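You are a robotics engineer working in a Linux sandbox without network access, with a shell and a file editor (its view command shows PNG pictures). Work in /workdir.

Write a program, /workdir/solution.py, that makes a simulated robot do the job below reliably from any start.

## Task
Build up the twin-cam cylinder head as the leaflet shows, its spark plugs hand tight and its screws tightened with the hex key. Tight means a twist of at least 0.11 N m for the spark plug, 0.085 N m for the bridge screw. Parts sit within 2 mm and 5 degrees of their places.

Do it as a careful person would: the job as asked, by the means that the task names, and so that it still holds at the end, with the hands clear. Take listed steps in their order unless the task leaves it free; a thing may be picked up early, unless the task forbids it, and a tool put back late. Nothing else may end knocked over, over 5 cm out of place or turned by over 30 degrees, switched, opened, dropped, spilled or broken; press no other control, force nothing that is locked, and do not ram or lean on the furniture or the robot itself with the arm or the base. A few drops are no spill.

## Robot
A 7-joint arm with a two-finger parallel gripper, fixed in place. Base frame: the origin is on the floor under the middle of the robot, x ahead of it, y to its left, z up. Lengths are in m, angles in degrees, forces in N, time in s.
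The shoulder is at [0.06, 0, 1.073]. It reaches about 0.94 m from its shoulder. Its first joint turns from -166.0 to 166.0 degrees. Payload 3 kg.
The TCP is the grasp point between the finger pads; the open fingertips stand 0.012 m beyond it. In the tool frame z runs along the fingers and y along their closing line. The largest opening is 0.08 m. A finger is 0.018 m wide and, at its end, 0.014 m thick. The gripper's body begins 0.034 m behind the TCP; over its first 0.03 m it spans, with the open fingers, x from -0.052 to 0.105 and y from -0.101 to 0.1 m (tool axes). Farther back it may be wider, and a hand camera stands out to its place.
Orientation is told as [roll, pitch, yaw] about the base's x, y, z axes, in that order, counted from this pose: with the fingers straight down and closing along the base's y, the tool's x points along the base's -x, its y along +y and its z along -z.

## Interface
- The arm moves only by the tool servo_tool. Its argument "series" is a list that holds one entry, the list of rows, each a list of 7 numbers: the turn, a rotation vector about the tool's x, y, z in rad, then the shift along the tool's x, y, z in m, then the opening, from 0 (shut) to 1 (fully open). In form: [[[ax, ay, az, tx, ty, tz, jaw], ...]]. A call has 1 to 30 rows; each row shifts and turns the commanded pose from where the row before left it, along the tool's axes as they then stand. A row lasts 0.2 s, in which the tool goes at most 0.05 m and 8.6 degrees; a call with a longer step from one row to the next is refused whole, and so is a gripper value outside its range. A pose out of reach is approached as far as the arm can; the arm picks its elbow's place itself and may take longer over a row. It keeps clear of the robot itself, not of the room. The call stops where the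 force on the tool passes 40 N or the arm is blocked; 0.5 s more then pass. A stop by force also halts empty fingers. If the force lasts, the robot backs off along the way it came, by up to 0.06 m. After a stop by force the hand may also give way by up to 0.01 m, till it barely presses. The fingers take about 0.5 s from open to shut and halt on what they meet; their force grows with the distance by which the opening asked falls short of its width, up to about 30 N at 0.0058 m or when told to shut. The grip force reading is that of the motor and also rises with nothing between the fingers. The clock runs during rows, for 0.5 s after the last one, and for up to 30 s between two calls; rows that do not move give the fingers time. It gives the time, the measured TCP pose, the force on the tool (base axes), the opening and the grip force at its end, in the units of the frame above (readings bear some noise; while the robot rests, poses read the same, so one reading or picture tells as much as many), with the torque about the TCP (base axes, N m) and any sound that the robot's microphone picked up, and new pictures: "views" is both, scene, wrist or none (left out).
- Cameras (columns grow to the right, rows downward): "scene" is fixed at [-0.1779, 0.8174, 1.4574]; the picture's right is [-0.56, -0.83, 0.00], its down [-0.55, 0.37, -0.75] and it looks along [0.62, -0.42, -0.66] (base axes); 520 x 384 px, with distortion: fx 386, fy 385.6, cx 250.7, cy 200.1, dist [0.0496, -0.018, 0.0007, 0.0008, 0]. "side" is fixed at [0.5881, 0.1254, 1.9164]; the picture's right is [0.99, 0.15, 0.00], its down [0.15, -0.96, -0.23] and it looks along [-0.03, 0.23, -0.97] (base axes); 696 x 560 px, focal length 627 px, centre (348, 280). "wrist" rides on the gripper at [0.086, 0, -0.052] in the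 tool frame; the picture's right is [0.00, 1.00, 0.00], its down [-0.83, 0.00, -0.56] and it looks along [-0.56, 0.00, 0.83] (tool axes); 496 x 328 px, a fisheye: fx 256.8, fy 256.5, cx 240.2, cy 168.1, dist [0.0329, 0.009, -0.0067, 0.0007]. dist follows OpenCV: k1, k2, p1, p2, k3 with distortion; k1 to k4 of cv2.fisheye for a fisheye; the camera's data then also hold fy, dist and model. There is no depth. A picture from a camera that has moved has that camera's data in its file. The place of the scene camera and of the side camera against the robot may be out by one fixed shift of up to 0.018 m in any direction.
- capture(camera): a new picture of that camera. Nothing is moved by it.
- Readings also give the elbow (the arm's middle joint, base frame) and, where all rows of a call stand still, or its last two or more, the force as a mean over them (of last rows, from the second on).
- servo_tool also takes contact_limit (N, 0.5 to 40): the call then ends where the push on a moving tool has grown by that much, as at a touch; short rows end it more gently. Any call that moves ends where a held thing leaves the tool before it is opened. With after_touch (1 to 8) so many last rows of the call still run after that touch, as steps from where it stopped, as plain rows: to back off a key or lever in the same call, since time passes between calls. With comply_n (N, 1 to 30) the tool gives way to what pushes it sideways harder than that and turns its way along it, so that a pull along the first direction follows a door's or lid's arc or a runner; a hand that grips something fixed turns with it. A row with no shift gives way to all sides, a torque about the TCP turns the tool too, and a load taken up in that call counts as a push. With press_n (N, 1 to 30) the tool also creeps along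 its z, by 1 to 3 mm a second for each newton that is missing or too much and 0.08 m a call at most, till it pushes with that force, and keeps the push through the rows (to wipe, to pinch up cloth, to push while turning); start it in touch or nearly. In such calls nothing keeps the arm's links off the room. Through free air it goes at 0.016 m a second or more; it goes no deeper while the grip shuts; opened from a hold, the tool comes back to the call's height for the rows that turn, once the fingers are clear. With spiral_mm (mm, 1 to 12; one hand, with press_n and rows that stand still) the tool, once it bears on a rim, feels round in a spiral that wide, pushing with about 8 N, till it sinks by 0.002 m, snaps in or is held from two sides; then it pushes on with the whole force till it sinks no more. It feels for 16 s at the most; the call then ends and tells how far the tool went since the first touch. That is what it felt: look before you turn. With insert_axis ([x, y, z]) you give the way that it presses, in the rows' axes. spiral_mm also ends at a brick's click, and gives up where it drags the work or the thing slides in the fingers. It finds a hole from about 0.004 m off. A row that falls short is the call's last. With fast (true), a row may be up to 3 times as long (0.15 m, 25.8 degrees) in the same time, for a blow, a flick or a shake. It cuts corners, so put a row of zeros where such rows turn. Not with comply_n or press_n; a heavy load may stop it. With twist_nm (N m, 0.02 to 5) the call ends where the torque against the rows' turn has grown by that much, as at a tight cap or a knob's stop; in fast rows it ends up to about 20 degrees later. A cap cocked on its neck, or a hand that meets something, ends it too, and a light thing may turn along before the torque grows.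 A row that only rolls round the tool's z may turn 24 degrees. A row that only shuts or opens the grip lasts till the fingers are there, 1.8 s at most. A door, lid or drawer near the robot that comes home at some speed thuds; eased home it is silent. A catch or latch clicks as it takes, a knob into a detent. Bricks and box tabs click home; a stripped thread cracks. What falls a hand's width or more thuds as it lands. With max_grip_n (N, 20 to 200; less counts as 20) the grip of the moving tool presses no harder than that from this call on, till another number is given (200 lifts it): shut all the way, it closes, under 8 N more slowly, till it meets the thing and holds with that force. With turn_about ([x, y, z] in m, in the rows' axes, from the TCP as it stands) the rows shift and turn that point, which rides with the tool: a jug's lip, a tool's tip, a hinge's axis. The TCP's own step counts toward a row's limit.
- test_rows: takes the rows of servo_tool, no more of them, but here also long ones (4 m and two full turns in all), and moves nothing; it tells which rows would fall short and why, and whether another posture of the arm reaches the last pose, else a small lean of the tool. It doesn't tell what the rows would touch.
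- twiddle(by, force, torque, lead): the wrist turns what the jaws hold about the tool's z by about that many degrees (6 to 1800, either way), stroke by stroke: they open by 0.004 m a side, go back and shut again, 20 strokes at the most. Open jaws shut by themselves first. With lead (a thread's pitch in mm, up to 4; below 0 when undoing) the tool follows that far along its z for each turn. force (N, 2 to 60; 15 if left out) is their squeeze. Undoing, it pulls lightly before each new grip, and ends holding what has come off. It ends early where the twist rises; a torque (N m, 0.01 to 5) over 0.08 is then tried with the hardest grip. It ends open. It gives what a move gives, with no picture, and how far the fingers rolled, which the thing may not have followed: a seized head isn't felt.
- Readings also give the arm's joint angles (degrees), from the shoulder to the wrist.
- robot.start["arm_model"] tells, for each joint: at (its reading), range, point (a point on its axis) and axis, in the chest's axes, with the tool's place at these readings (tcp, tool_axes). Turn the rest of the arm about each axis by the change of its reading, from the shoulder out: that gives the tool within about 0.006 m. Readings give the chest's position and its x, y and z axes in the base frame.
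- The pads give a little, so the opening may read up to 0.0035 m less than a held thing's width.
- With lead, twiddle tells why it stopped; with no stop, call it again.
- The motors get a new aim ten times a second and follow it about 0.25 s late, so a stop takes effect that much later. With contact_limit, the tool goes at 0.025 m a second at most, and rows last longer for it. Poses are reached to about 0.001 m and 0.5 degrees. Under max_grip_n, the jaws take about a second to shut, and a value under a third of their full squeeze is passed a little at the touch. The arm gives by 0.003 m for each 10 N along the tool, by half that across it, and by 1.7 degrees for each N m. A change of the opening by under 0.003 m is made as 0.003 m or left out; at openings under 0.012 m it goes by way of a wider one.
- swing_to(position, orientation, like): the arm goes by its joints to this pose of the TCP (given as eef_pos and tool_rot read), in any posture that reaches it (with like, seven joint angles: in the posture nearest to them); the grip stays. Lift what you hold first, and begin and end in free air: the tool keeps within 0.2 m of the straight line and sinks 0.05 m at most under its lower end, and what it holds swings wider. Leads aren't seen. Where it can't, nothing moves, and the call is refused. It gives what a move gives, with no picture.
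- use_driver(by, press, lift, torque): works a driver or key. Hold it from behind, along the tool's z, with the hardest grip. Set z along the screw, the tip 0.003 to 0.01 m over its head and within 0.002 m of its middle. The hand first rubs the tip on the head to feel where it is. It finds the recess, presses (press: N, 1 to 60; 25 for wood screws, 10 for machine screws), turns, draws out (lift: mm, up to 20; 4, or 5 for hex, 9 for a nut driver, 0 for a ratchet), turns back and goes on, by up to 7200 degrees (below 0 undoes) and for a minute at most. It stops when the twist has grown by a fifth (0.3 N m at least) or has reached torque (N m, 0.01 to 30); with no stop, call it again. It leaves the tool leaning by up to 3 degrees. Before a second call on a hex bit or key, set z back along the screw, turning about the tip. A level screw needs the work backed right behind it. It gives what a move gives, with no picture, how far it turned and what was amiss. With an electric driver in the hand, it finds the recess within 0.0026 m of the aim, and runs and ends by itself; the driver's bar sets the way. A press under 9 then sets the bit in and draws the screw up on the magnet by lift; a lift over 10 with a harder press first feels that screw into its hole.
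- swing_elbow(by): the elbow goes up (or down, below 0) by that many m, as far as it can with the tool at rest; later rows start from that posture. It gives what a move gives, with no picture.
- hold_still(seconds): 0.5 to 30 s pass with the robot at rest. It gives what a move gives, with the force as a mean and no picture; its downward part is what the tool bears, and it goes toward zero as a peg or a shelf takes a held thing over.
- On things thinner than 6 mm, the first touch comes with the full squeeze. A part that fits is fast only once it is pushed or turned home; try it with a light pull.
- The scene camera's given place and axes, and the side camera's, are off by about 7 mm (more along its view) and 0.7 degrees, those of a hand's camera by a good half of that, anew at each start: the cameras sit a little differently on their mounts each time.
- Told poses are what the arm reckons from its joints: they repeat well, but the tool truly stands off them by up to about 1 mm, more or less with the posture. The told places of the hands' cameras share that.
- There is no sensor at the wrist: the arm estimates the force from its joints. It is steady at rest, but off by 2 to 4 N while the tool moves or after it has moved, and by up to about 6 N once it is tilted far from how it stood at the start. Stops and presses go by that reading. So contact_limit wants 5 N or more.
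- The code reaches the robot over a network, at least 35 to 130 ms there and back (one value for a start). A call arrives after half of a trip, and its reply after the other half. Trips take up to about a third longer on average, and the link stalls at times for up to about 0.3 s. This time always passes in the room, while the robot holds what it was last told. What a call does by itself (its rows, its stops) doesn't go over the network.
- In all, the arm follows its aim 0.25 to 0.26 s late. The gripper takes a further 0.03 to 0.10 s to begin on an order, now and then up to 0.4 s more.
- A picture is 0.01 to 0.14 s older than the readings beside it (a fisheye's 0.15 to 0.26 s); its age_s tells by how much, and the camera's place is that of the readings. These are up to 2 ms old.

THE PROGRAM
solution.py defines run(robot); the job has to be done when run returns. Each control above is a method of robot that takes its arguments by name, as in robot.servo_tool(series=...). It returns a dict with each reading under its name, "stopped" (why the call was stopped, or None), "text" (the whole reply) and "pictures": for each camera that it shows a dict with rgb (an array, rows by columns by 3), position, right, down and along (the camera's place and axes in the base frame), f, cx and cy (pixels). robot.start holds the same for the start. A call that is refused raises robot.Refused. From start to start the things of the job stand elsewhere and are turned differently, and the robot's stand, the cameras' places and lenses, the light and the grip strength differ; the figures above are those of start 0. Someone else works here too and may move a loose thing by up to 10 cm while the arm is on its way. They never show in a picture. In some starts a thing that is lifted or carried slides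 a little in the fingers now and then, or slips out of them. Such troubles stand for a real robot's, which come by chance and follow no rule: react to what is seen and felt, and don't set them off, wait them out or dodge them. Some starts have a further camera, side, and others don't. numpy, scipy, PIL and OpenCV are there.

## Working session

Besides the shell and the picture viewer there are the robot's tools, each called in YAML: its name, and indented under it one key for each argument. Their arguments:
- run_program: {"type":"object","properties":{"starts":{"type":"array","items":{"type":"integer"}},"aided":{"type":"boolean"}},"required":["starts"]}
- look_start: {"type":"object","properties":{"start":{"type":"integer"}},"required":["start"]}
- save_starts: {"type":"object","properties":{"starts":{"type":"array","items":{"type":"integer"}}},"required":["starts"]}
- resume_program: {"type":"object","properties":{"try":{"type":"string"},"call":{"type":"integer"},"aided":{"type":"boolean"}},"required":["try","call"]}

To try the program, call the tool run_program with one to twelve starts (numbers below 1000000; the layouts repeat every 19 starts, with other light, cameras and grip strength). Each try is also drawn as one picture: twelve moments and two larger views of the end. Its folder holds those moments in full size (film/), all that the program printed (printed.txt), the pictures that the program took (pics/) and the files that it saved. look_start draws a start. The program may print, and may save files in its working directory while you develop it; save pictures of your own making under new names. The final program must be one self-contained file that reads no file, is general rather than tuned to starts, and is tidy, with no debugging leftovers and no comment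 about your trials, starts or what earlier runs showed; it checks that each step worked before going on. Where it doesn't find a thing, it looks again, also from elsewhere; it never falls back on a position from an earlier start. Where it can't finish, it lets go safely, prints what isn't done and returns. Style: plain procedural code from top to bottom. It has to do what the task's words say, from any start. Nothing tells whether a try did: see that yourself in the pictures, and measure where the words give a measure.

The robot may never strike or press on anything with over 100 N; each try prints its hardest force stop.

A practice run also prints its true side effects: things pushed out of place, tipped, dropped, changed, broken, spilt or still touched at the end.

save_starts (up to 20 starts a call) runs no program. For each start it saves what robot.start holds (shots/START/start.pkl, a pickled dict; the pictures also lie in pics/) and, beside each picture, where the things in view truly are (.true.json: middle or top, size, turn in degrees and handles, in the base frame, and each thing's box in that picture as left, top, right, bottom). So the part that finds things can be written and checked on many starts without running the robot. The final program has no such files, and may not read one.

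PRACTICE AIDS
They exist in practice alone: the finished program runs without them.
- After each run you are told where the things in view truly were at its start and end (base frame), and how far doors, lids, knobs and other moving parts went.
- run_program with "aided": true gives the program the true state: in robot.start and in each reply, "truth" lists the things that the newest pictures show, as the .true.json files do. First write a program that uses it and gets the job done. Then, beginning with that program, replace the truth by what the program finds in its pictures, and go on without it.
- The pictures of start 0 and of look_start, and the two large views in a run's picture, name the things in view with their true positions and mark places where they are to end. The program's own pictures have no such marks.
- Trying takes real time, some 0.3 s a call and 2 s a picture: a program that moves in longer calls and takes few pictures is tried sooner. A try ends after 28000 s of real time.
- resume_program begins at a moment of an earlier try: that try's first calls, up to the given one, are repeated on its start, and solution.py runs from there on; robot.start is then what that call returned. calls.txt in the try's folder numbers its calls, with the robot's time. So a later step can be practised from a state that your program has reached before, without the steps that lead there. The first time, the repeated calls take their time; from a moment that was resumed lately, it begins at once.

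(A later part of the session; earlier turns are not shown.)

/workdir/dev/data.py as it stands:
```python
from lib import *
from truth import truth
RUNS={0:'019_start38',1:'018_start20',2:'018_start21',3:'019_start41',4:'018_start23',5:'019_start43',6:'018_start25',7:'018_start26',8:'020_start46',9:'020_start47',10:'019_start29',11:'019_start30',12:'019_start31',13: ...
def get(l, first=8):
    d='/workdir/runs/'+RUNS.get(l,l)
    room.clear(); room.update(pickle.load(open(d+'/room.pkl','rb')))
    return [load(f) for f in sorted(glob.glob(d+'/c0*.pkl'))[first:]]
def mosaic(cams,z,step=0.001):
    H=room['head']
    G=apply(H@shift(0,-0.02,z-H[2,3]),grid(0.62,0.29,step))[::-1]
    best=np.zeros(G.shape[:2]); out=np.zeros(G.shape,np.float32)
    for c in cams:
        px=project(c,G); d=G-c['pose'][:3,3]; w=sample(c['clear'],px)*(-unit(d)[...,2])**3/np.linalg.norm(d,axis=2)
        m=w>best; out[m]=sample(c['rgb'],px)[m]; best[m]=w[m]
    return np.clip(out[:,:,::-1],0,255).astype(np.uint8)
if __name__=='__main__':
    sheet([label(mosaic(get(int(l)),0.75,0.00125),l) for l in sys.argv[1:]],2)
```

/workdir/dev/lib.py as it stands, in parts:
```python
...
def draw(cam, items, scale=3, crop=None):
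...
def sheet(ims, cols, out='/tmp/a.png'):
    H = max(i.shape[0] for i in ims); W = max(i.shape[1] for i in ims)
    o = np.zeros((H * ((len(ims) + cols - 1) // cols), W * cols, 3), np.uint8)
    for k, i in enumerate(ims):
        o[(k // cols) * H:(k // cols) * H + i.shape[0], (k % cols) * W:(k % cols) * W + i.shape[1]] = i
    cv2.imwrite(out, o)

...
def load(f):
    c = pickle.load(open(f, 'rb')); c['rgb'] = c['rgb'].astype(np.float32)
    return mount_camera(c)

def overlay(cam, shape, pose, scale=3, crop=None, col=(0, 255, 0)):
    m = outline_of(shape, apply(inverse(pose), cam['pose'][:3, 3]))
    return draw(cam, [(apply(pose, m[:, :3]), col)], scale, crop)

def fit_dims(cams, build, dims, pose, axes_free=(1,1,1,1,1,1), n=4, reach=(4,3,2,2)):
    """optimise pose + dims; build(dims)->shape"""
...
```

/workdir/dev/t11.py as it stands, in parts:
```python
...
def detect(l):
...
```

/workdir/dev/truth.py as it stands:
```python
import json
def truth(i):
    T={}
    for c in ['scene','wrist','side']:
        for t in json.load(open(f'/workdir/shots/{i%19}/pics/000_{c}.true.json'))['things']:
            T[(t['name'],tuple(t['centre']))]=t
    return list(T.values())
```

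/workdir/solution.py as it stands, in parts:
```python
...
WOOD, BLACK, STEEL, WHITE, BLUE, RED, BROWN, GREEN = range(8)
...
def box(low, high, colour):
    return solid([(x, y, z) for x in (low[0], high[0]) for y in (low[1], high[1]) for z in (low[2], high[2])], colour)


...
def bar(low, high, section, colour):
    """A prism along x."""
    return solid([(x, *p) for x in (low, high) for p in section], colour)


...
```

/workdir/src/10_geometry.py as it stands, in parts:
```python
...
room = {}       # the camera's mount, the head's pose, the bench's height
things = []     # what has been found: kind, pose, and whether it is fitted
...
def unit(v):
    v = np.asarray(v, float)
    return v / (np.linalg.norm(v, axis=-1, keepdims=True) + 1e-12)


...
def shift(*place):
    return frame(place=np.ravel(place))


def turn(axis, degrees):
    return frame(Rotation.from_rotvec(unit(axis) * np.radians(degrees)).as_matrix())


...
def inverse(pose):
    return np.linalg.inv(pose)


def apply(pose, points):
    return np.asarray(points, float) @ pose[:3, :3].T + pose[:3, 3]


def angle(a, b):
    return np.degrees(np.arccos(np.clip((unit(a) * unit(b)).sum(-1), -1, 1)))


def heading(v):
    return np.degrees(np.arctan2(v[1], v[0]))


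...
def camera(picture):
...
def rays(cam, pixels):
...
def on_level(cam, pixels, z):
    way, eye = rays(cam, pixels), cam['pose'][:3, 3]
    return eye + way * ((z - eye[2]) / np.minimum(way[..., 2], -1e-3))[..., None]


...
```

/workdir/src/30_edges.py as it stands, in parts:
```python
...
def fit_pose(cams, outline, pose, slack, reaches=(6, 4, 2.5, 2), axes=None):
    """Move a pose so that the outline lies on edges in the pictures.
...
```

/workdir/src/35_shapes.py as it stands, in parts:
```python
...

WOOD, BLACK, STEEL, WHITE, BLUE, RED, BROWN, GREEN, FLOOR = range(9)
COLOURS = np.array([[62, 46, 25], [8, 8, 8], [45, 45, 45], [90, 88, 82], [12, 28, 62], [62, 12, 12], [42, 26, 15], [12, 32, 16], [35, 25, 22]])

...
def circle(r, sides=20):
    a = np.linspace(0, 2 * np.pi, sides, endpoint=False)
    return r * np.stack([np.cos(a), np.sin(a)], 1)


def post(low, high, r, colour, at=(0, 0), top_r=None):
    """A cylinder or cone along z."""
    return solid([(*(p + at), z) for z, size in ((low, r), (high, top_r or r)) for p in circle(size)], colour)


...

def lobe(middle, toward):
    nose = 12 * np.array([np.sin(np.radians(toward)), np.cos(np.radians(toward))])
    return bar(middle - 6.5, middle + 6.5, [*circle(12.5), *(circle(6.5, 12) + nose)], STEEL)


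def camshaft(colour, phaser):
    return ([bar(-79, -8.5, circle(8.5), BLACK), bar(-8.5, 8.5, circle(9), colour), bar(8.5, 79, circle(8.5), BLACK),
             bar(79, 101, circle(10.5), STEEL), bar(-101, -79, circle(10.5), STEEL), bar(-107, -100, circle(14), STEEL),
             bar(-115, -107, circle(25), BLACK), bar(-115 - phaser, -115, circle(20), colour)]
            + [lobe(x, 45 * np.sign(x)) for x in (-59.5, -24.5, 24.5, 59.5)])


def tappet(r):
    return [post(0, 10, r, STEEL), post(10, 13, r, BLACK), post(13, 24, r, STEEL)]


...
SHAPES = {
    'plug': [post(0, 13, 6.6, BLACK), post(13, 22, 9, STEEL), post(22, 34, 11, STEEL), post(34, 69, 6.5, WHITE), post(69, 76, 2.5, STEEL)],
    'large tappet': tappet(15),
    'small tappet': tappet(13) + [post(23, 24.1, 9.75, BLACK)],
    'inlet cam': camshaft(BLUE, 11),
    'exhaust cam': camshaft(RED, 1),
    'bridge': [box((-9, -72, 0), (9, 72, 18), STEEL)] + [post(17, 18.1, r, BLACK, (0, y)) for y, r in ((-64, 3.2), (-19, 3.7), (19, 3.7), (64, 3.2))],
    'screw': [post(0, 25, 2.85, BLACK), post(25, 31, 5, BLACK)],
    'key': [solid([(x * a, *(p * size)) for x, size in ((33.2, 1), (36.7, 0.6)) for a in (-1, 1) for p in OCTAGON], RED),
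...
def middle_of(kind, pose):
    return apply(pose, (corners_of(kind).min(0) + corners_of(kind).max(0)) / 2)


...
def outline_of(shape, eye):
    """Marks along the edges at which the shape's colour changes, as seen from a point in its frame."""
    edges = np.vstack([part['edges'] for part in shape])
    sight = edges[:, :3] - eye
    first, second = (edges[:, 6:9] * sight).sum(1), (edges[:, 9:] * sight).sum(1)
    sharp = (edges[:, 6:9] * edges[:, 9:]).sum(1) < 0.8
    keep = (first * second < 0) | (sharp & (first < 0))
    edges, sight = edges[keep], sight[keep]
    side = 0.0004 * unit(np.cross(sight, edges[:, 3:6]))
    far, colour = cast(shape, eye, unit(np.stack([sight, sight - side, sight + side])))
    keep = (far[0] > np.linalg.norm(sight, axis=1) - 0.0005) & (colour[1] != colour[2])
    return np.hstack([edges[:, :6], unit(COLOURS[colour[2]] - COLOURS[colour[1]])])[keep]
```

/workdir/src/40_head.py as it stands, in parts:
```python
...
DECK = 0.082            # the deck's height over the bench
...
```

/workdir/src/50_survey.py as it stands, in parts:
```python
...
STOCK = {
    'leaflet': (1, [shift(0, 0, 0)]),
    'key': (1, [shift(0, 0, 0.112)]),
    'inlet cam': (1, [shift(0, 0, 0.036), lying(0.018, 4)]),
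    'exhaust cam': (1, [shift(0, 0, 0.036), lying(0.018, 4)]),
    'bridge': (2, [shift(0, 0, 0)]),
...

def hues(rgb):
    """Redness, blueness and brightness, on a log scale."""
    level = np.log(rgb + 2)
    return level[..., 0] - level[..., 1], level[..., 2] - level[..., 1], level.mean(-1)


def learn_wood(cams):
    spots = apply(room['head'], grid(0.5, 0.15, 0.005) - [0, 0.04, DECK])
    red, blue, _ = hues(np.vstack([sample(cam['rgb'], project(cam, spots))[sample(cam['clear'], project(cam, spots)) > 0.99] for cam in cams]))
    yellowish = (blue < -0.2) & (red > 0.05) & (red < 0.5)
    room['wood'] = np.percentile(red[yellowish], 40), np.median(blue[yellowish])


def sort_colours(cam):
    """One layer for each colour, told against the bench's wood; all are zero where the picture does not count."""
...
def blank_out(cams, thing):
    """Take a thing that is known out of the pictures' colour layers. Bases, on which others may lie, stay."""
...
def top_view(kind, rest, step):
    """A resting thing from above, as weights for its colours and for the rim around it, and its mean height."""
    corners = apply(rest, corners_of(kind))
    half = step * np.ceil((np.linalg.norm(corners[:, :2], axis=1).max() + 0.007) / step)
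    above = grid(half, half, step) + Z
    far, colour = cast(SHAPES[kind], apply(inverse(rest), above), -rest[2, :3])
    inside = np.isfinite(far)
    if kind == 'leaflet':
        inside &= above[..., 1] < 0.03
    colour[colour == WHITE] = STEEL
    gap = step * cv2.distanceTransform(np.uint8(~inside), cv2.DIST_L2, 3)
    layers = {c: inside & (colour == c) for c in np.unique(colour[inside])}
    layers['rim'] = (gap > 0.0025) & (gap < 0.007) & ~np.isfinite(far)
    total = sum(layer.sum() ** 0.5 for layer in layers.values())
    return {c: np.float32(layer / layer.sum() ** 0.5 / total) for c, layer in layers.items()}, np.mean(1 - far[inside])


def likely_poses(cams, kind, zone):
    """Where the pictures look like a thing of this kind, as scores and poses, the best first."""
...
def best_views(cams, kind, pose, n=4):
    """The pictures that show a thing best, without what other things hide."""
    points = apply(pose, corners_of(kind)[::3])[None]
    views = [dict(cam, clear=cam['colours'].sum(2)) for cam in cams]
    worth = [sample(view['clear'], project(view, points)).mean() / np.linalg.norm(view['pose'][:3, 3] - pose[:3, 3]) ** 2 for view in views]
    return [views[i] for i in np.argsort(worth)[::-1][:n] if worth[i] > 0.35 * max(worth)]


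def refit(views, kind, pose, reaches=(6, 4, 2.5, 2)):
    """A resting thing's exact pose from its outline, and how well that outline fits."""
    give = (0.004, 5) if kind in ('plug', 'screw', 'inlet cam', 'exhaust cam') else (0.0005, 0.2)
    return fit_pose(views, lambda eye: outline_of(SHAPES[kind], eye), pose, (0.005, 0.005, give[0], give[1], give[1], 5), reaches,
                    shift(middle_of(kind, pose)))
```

View /tmp/a.png

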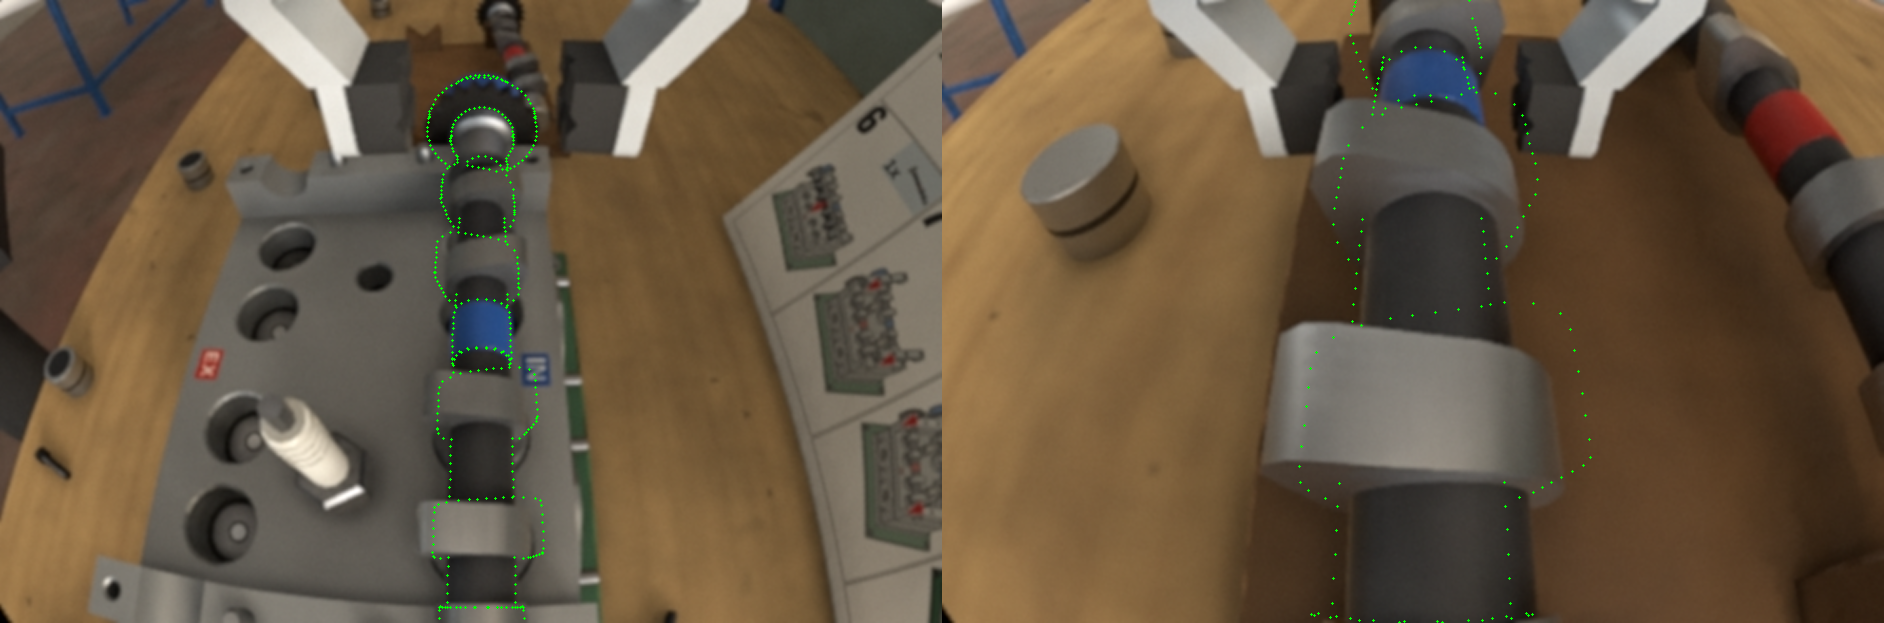

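```bash
cd /workdir/dev && cat > t13.py <<'EOF'
from t11 import *
import io, contextlib
def lobe2(m,toward,base,dist,nr,w):
    nose = dist * np.array([np.sin(np.radians(toward)), np.cos(np.radians(toward))])
    return bar(m - w, m + w, [*circle(base), *(circle(nr, 12) + nose)], STEEL)
def camb(colour,sgn):
    def b(d):
        a1,a2,base,dist,nr,w,sh,bl,jr,j0,j1,g0,g1,gr,ph=d
        return ([bar(-j0, -bl, circle(sh), BLACK), bar(-bl, bl, circle(sh+.3), colour), bar(bl, j0, circle(sh), BLACK),
             bar(j0, j1, circle(jr), STEEL), bar(-101, -j0, circle(jr), STEEL), bar(-g0, -100, circle(14), STEEL),
             bar(-g1, -g0, circle(gr), BLACK), bar(-g1 - ph, -g1, circle(20), colour)]
            + [lobe2(x, 4*(a1 if x>0 else a2),base,dist,nr,w) for x in (-59.5, -24.5, 24.5, 59.5)])
    return b
B={'inlet cam':(camb(BLUE,-1),[-13,13,12.5,12,6.5,6.5,8.5,8.5,10.5,79,101,107,115,25,11],(1,1,1,0,1,1)),
   'exhaust cam':(camb(RED,1),[13,-13,12.5,12,6.5,6.5,8.5,8.5,10.5,79,101,107,115,25,1.5],(1,1,1,0,1,1)),
   'plug':(lambda d:[post(0,d[0],d[1],BLACK),post(d[0],d[2],d[3],STEEL),post(d[2],d[4],d[5],STEEL),post(d[4],d[6],d[7],WHITE,top_r=d[8]),post(d[6],d[9],d[10],STEEL)],[13,6.6,22,9,34,11,69,6.6,6.3,76,2.5],(1,1,1,1,1,0)),
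   'screw':(lambda d:[post(0,d[0],d[1],BLACK),post(d[0],d[2],d[3],BLACK)],[25,2.85,31,5],(1,1,1,1,1,0)),
   'large tappet':(lambda d:[post(0,d[1],d[0],STEEL),post(d[1],d[2],d[0],BLACK),post(d[2],d[3],d[0],STEEL)],[15,11,13,24],(1,1,0,0,0,0)),
   'small tappet':(lambda d:[post(0,d[1],d[0],STEEL),post(d[1],d[2],d[0],BLACK),post(d[2],d[3],d[0],STEEL),post(23,d[3]+.1,d[4],BLACK)],[13,11,13,24,9.75],(1,1,0,0,0,0)),
   'bridge':(lambda d:[box((-d[0],-d[1],0),(d[0],d[1],d[2]),STEEL)]+[post(16,d[2]+.1,r,BLACK,(0,y)) for y,r in ((-d[3],d[4]),(-d[5],d[6]),(d[5],d[6]),(d[3],d[4]))],[9,72,18,64,3.2,19,3.7],(1,1,0,0,0,1)),
}
R={}
for l in (1,2,7,10):
    try: out=pickle.load(open(f'/tmp/det{l}.pkl','rb')); cams=get(l)
    except Exception:
        with contextlib.redirect_stdout(io.StringIO()): cams,out=detect(l)
    seen={}
    for t in out:
        if t['kind'] in B and (len(sys.argv)<2 or t['kind'] in sys.argv[1:]) and seen.get(t['kind'],0)<2:
            seen[t['kind']]=seen.get(t['kind'],0)+1
            b,d,fr=B[t['kind']]; p=t['pose']
            if 'cam' in t['kind']: p=shift(p[:3,3])@turn(Z,heading(p[:3,0]))
            v=sorted(cams,key=lambda c:np.linalg.norm(c['pose'][:3,3]-p[:3,3]))[:5]
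            p,d,r=fit_dims(v,b,d,p,fr)
            R.setdefault(t['kind'],[]).append([*d,1000*(p[2,3]-room['bench']),angle(p[:3,2],Z),r])
for k,v in R.items(): print(k,'\n',np.median(v,0).round(2),'\n',np.std(v,0).round(2))
EOF
time python3 t13.py
```

```text
inlet cam 
 [-10.92  10.65  11.86  14.79   4.8    6.18   8.74   8.18  11.02  77.83  99.19 106.41 111.61  25.6   14.72  36.35   0.15   0.31] 
 [5.15 0.47 0.05 8.09 5.34 0.13 0.02 0.11 0.16 0.63 0.18 0.24 0.23 0.13 5.17 0.51 0.14 0.05]
exhaust cam 
 [ 10.78 -10.66  11.78  15.07   5.44   6.18   8.6    8.39  10.83  77.87  98.93 106.61 112.13  25.49   0.03  36.73   0.5    0.34] 
 [2.07 4.06 0.31 1.4  0.88 0.03 0.24 0.1  0.3  1.45 0.36 0.79 1.37 0.3  1.27 6.23 0.24 0.14]
bridge 
 [ 9.12 72.09 17.86 64.09  2.83 19.03  3.51  0.61  0.11  0.24] 
 [0.17 0.64 0.23 0.2  0.07 0.03 0.07 0.5  0.05 0.05]
plug 
 [12.58  6.47 21.41  8.78 32.3  10.07 67.34  5.96  6.06 75.38  2.47 10.83 89.68  0.29] 
 [0.19 0.25 0.98 0.36 0.38 0.37 0.47 0.13 0.08 0.34 0.2  0.7  0.48 0.03]
large tappet 
 [14.68  0.39 14.04 24.3   0.27  0.02  0.29] 
 [0.19 4.09 0.26 0.49 0.29 0.01 0.11]
small tappet 
 [12.8   8.61 14.53 24.01  9.73  0.12  0.04  0.28] 
 [0.1  3.5  2.87 0.34 0.08 0.45 0.01 0.07]
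screw 
 [24.28  2.62 29.79  4.56  2.54 83.53  0.19] 
 [0.31 0.16 0.32 0.07 0.7  1.32 0.03]
real	4m53.533s
user	6m59.757s
sys	0m0.652s
```

```bash
cd /workdir && python3 - <<'EOF'
s=open('src/35_shapes.py').read()
a=s.index('def lobe('); b=s.index('def tappet(')
s=s[:a]+'''def lobe(middle, toward):
    nose = 15 * np.array([np.sin(np.radians(toward)), np.cos(np.radians(toward))])
    return bar(middle - 6.2, middle + 6.2, [*circle(12), *(circle(5, 12) + nose)], STEEL)


def camshaft(colour, hub, timing):
    return ([bar(-78, -8.3, circle(8.8), BLACK), bar(-8.3, 8.3, circle(9), colour), bar(8.3, 78, circle(8.8), BLACK),
             bar(78, 99.3, circle(11), STEEL), bar(-101, -78, circle(11), STEEL), bar(-106.5, -100, circle(14), STEEL),
             bar(-112, -106.5, circle(25.5), BLACK), bar(-112 - hub, -112, circle(20), colour)]
            + [lobe(x, timing * np.sign(x)) for x in (-59.5, -24.5, 24.5, 59.5)])


'''+s[b:]
s=s.replace("camshaft(BLUE, 11)","camshaft(BLUE, 14, -44)").replace("camshaft(RED, 1)","camshaft(RED, 1.5, 44)")
s=s.replace("[post(0, 13, 6.6, BLACK), post(13, 22, 9, STEEL), post(22, 34, 11, STEEL), post(34, 69, 6.5, WHITE), post(69, 76, 2.5, STEEL)]","[post(0, 12.8, 6.6, BLACK), post(12.8, 21.7, 8.9, STEEL), post(21.7, 32.6, 10.3, STEEL),\n             post(32.6, 67.7, 6, WHITE), post(67.7, 75.8, 2.5, STEEL)]")
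s=s.replace("((-64, 3.2), (-19, 3.7), (19, 3.7), (64, 3.2))","((-64, 2.9), (-19, 3.5), (19, 3.5), (64, 2.9))")
s=s.replace("[post(0, 25, 2.85, BLACK), post(25, 31, 5, BLACK)]","[post(0, 24.8, 2.75, BLACK), post(24.8, 30.6, 4.8, BLACK)]")
open('src/35_shapes.py','w').write(s)
EOF
cd dev && cat > t14.py <<'EOF'
from data import *
cams=get(6,0); H=room['head']
def raw(c,shape,pose,sc): 
    E=np.vstack([p['edges'] for p in shape]); return draw(c,[(apply(pose,E[:,:3]),(0,255,0))],sc)
L=H@shift(0.007,0.209,-DECK)@turn(Z,-4)
ims=[raw(cams[k],SHAPES['leaflet'],L,1.25) for k in (6,0,19)]
R=H@shift(-0.281,0.020,-DECK)
for k in (9,19,20): ims.append(overlay(cams[k],SHAPES['rack'],R,2.2,(620,410)))
sheet(ims,3)
EOF
python3 t14.py
```

```text
(no output)
```

View /tmp/a.png

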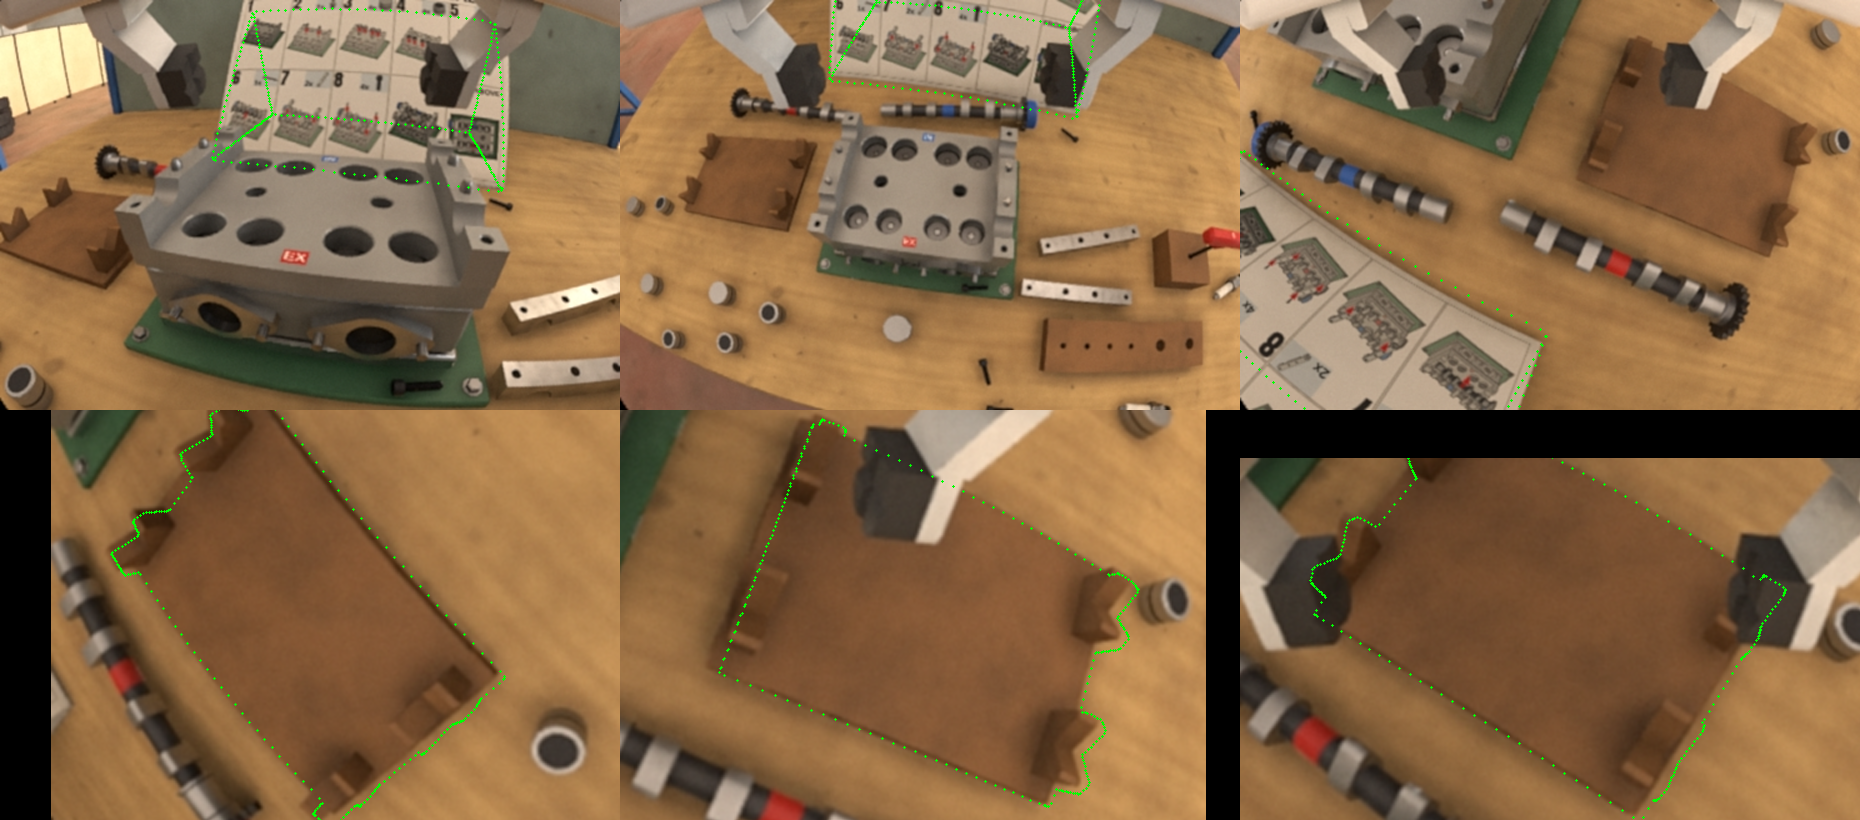

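```bash
cd /workdir/dev && cat > t15.py <<'EOF'
from data import *
d=pickle.load(open('../shots/0/start.pkl','rb')); c=camera(d['pictures']['side'])
a,b=on_level(c,np.array([[444,147],[584,309.]]),0.742); w=rays(c,[541,28.]); e=c['pose'][:3,3]; u=unit(b-a)
t=((a-e)@u)/(w@u); p=e+t*w; print(a,b,np.linalg.norm(b-a),p-a,np.linalg.norm((p-a)[:2]),np.linalg.norm(p-a))
cams=get(6,0); H=room['head']
def b(d): return [box((-d[0], -d[1], 0), (d[0], d[1], d[2]), BROWN)]+[bar(x - d[4], x + d[4], [(y, 0), (y, 20.5), (y + d[5] * a, 20.5+d[5]), (y + d[6] * a, d[7]), (y + d[6] * a, 0)], BROWN)
               for x in (-d[3], d[3]) for y in (-40, 40) for a in (-1, 1)]
R=H@shift(-0.281,0.020,-DECK)
p,dd,r=fit_dims([cams[k] for k in (6,7,9,10,19,20)],b,[98,70,6,90,6,14,20,29],R,(1,1,0,0,0,1),reach=(5,3,2))
print(dd.round(1),r,(inverse(H)@p)[:3,3])
sheet([overlay(cams[k],b(dd),p,2.6,(640,480)) for k in (6,9,19)],3)
EOF
OMP_NUM_THREADS=1 python3 t15.py
```

```text
[0.69767551 0.70173572 0.742     ] [0.99967042 0.4099474  0.742     ] 0.4199301717447513 [0.1128116  0.11675769 0.24865396] 0.16235398321202843 0.2969639862672385
[99.9 70.1  7.6 88.   6.9 15.3 18.  33.9] 0.2572940205984383 [-0.27535194  0.01995216 -0.082     ]
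```

View /tmp/a.png

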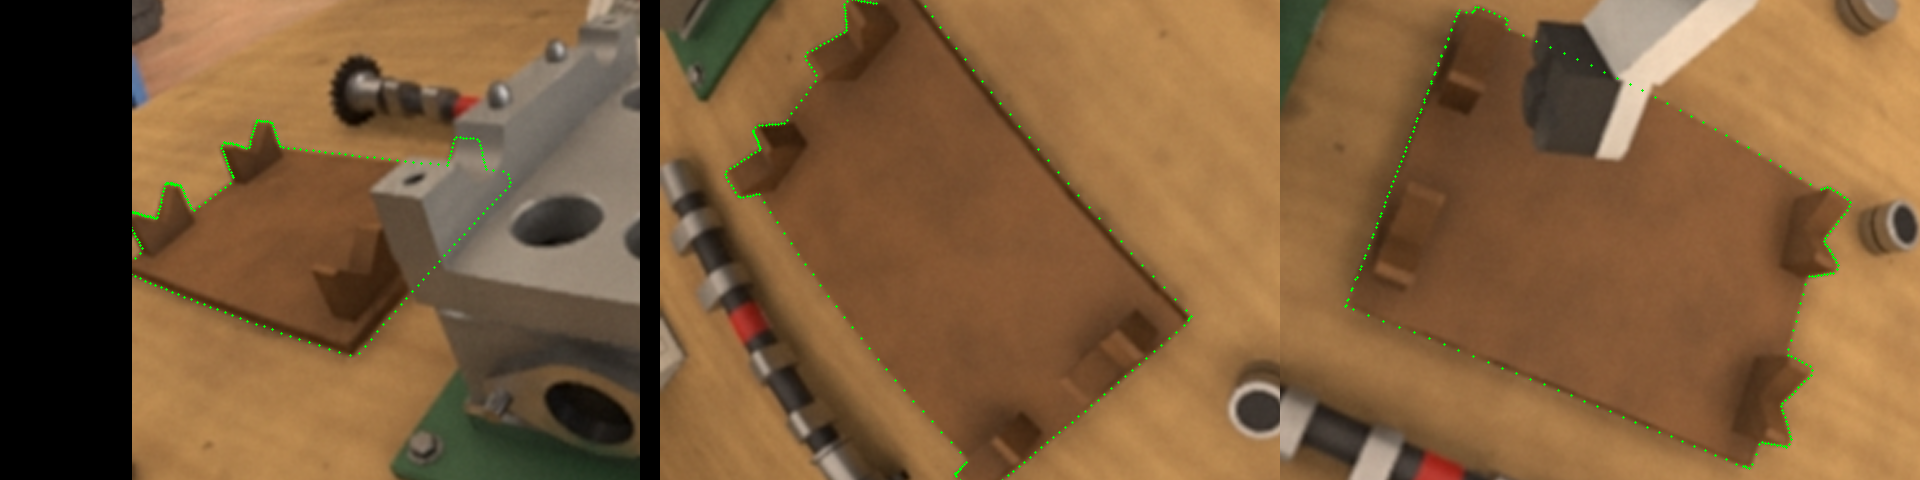

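```bash
cd /workdir && python3 - <<'EOF'
s=open('src/35_shapes.py').read()
a=s.index("    'rack':"); b=s.index("    'head':")
s=s[:a]+'''    'rack': [box((-100, -70, 0), (100, 70, 8), BROWN)]
            + [bar(x - 6.5, x + 6.5, [(y, 0), (y, 20.5), (y + 15 * a, 35.5), (y + 18 * a, 34), (y + 18 * a, 0)], BROWN)
               for x in (-88, 88) for y in (-40, 40) for a in (-1, 1)],
    'leaflet': [bar(-210, 210, [(2, 0), (0, 3), (166, 249), (168, 246)], WHITE)],
'''+s[b:]
open('src/35_shapes.py','w').write(s)
s=open('src/50_survey.py').read()
a=s.index("def refit(")
s=s[:a]+'''def upright(kind, pose):
    """A round thing's pose, turned about its own axis so that its y axis is level."""
    if kind not in ROUND:
        return pose
    down = -pose[2, :3] if abs(pose[2, 2]) < 0.9 else pose[0, :3]
    return pose @ turn(Z, heading(down))


def refit(views, kind, pose, reaches=(6, 4, 2.5, 2)):
    """A resting thing's exact pose from its outline, and how well that outline fits."""
    rise, tilt = (0.003, 4) if kind in ('plug', 'screw') + CAMS else (0.0003, 0.1)
    pose, share = fit_pose(views, lambda eye: outline_of(SHAPES[kind], eye), pose, (0.005, 0.005, rise, tilt, tilt, 5), reaches,
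                           shift(middle_of(kind, pose)))
    return upright(kind, pose), share


def best_roll(views, kind, pose):
    """A camshaft's pose with its lobes turned as the pictures show them."""
    pose = refit(views, kind, pose)[0]
    lobes = SHAPES[kind][-4:]
    tries = [fit_pose(views, lambda eye: outline_of(lobes, eye), pose @ turn(X, roll), (1e-4, 1e-4, 1e-4, 8, 0.01, 0.01), (3, 2), pose)
             for roll in range(0, 360, 20)]
    return max(tries, key=lambda item: item[1])[0]


def of_kind(kind):
    return [thing for thing in things if thing['kind'] == kind]


def missing():
    return [kind for kind in STOCK if len(of_kind(kind)) < STOCK[kind][0]]


def add_thing(cams, kind, pose):
    things.append(dict(kind=kind, pose=pose, fitted=False))
    blank_out(cams, things[-1])


def search(cams, zone):
    """Look through pictures for all that is missing."""
    for cam in cams:
        sort_colours(cam)
    for thing in things:
        blank_out(cams, thing)
    for kind in missing():
        for score, pose in likely_poses(cams, kind, zone):
            if kind not in missing() or score < 0.62:
                break
            if any(np.linalg.norm(middle_of(kind, pose) - middle_of(kind, other['pose'])) < 0.01 for other in of_kind(kind)):
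                continue
            views = best_views(cams, kind, pose)
            if views:
                pose, share = refit(views, kind, best_roll(views, kind, pose) if kind in CAMS else pose)
                LOG.append((kind, score, share, len(views)))
                if share > 0.45:
                    add_thing(cams, kind, pose)
        if kind == 'key' and of_kind('key') and not of_kind('stand'):
            key = of_kind('key')[0]['pose']
            add_thing(cams, 'stand', shift(*key[:2, 3], room['bench']) @ turn(Z, heading(key[:3, 0])))
LOG = []
'''
s=s.replace('''def hues(''','''CAMS = 'inlet cam', 'exhaust cam'
TAPPETS = 'large tappet', 'small tappet'
ROUND = TAPPETS + ('plug', 'screw')


def hues(''')
s=s.replace("}\n\n\nCAMS","}\nCAMS")
open('src/50_survey.py','w').write(s)
EOF
cd dev && cat > det.py <<'EOF'
from data import *
import time
NAME={'spark plug':'plug','inlet camshaft':'inlet cam','exhaust camshaft':'exhaust cam','bearing bridge':'bridge','bridge screw':'screw','large tappet':'large tappet','small tappet':'small tappet'}
def detect(l):
    allc=get(l,0); learn_wood(allc[:8]); cams=allc[8:]; H=room['head']
    things[:]=[dict(kind='head',pose=H,fitted=True)]; LOG.clear()
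    search(cams,dict(pose=H@shift(0,-0.02,-DECK),half=(0.62,0.29)))
    pickle.dump((dict(room),list(things)),open(f'/workdir/dev/det/{l}.pkl','wb'))
    return cams
def compare(l):
    out=[]; E=[]
    for t in truth(l):
        if t['name'] in NAME:
            k=NAME[t['name']]; c=[(middle_of(k,x['pose'])-t['centre'],x) for x in of_kind(k)]
            if not c: out.append(k+' NONE'); continue
            e,x=min(c,key=lambda i:np.linalg.norm(i[0])); E.append((k,e,t['tilt'],angle(x['pose'][:3,2],Z)))
    m=np.median([e[1] for e in E],0)
    for k,e,a,b in E:
        if np.linalg.norm(e-m)>0.0018 or abs(a-b)>3 or (k in CAMS and a>1): out.append(f'{k} {(1000*(e-m)).round(1)} tilt {a} {b:.0f}')
    return out
if __name__=='__main__':
    for l in map(int,sys.argv[1:]):
        t=time.time(); detect(l)
        print(l,round(time.time()-t),'missing',missing(),compare(l),[(k,round(float(s),2),round(float(h),2)) for k,s,h,n in LOG if h<0.6 or s<0.7],flush=True)
EOF
mkdir -p det; export OMP_NUM_THREADS=1 OPENBLAS_NUM_THREADS=1 OPENCV_FOR_THREADS_NUM=1; (python3 det.py 0 1 2 3 4 6 7 8 9 > /tmp/d1.txt 2>&1 &) ; python3 det.py 10 11 12 13 15 16 17 18 > /tmp/d2.txt 2>&1; sleep 30; cat /tmp/d1.txt /tmp/d2.txt
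```

```text
0 20 missing [] ['plug [0.6 0.1 2.2] tilt 90 90'] [('inlet cam', 0.68, 0.65), ('large tappet', 0.99, 0.55), ('large tappet', 0.99, 0.59), ('large tappet', 0.99, 0.53), ('large tappet', 0.98, 0.59)]
1 20 missing [] [] []
2 19 missing [] ['plug [ 0.2 -0.8  1.7] tilt 90 88'] []
3 20 missing [] ['inlet cam [-0.1  0.4  0.6] tilt 24 27', 'exhaust cam [-0.7 -1.9 -0.4] tilt 0 0', 'screw [-0.3  0.  -0.5] tilt 84 80'] [('key', 0.87, 0.59), ('large tappet', 0.98, 0.6)]
4 21 missing ['large tappet'] ['large tappet [  50.6 -269.5   -0.2] tilt 0 0', 'inlet cam [0.  0.2 1.3] tilt 81 75', 'exhaust cam [ 2.  -0.6 -0.1] tilt 0 0'] [('inlet cam', 0.76, 0.59), ('exhaust cam', 0.81, 0.59), ('large tappet', 0.99, 0.56), ('large tappet', 0.98, 0.59), ('large tappet', 0.98, 0.38), ('large tappet', 0.72, 0.3), ('large tappet', 0.72, 0.36), ('large tappet', 0.72, 0.25), ('small tappet', 0.92, 0.59), ('small tappet', 0.92, 0.59)]
6 21 missing ['key'] ['inlet cam [-0.1  0.6  0.4] tilt 81 78', 'exhaust cam [ 0.6 -0.7  0.7] tilt 10 10'] [('key', 0.68, 0.23)]
7 20 missing [] ['inlet cam [-0.6 -0.7 -0.9] tilt 0 9', 'exhaust cam [-0.4 -1.7 -0.6] tilt 0 1', 'screw [-0.8  1.  -1.2] tilt 84 80'] [('inlet cam', 0.63, 0.63), ('exhaust cam', 0.75, 0.58), ('large tappet', 0.99, 0.46), ('large tappet', 0.98, 0.52)]
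8 20 missing [] ['inlet cam [0.  0.6 0.4] tilt 149 155', 'plug [-0.6  0.6  1.8] tilt 90 88', 'screw [-0.1 -0.1 -0.2] tilt 107 101'] [('large tappet', 0.99, 0.56), ('large tappet', 0.99, 0.46), ('large tappet', 0.89, 0.5), ('small tappet', 0.91, 0.59), ('screw', 0.84, 0.54), ('screw', 0.83, 0.56)]
9 20 missing [] ['inlet cam [-0.1 -0.3  0.3] tilt 91 88'] []
10 20 missing [] ['screw [-0.  -0.3  0. ] tilt 84 81'] [('inlet cam', 0.67, 0.68), ('large tappet', 0.99, 0.58), ('large tappet', 0.99, 0.52)]
11 20 missing [] ['inlet cam [ 0.   0.7 -1.1] tilt 0 3', 'exhaust cam [ 0.1 -1.   0.3] tilt 0 4'] [('inlet cam', 0.66, 0.57), ('large tappet', 0.99, 0.5), ('large tappet', 0.98, 0.55), ('large tappet', 0.97, 0.59)]
12 20 missing [] [] [('inlet cam', 0.66, 0.66), ('large tappet', 0.99, 0.58), ('small tappet', 0.92, 0.59)]
13 20 missing ['key'] ['screw [ 0.4 -0.5 -0.3] tilt 106 99'] [('key', 0.66, 0.35), ('large tappet', 0.98, 0.59)]
15 21 missing [] ['exhaust cam [ 0.2 -1.2  0.3] tilt 10 6'] [('inlet cam', 0.68, 0.67)]
16 20 missing [] ['screw [ 0.3  0.3 -0.3] tilt 101 97'] [('leaflet', 0.9, 0.21), ('large tappet', 0.98, 0.58)]
17 20 missing ['key'] [] [('key', 0.65, 0.33), ('key', 0.62, 0.14), ('inlet cam', 0.66, 0.74), ('large tappet', 0.99, 0.57), ('large tappet', 0.99, 0.57), ('large tappet', 0.98, 0.48), ('screw', 0.83, 0.39)]
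18 20 missing [] ['inlet cam [-0.1 -0.5 -0.2] tilt 0 7', 'exhaust cam [ 0.8 -0.6  0.5] tilt 10 9'] [('inlet cam', 0.66, 0.66), ('large tappet', 0.99, 0.55), ('large tappet', 0.99, 0.55), ('large tappet', 0.99, 0.51), ('large tappet', 0.98, 0.54), ('small tappet', 0.9, 0.54)]
```

```bash
cd /workdir && python3 - <<'EOF'
s=open('src/35_shapes.py').read()
s=s.replace("BROWN, GREEN, FLOOR = range(9)","BROWN, GREEN, FLOOR, MIRROR = range(10)").replace("[35, 25, 22]])","[35, 25, 22], [30, 24, 15]])")
s=s.replace("return [post(0, 10, r, STEEL), post(10, 13, r, BLACK), post(13, 24, r, STEEL)]","return [post(0, 23.9, r, MIRROR), post(23.9, 24, r, STEEL)]")
s=s.replace("[box((-9, -72, 0), (9, 72, 18), STEEL)] + [post(","[box((-9, -72, 0), (9, 72, 17.9), MIRROR), box((-9, -72, 17.9), (9, 72, 18), STEEL)]\n              + [post(")
s=s.replace("& (colour[1] != colour[2])\n","& (colour[1] != colour[2]) & (colour[1] + colour[2] != WOOD + MIRROR)\n")
open('src/35_shapes.py','w').write(s)
s=open('src/50_survey.py').read()
s=s.replace("colour[colour == WHITE] = STEEL","colour[(colour == WHITE) | (colour == MIRROR)] = STEEL")
open('src/50_survey.py','w').write(s)
EOF
grep -n "MIRROR" src/35_shapes.py | cut -c1-170
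```

```text
4:WOOD, BLACK, STEEL, WHITE, BLUE, RED, BROWN, GREEN, FLOOR, MIRROR = range(10)
55:    return [post(0, 23.9, r, MIRROR), post(23.9, 24, r, STEEL)]
66:    'bridge': [box((-9, -72, 0), (9, 72, 17.9), MIRROR), box((-9, -72, 17.9), (9, 72, 18), STEEL)]
122:    keep = (far[0] > np.linalg.norm(sight, axis=1) - 0.0005) & (colour[1] != colour[2]) & (colour[1] + colour[2] != WOOD + MIRROR)
```

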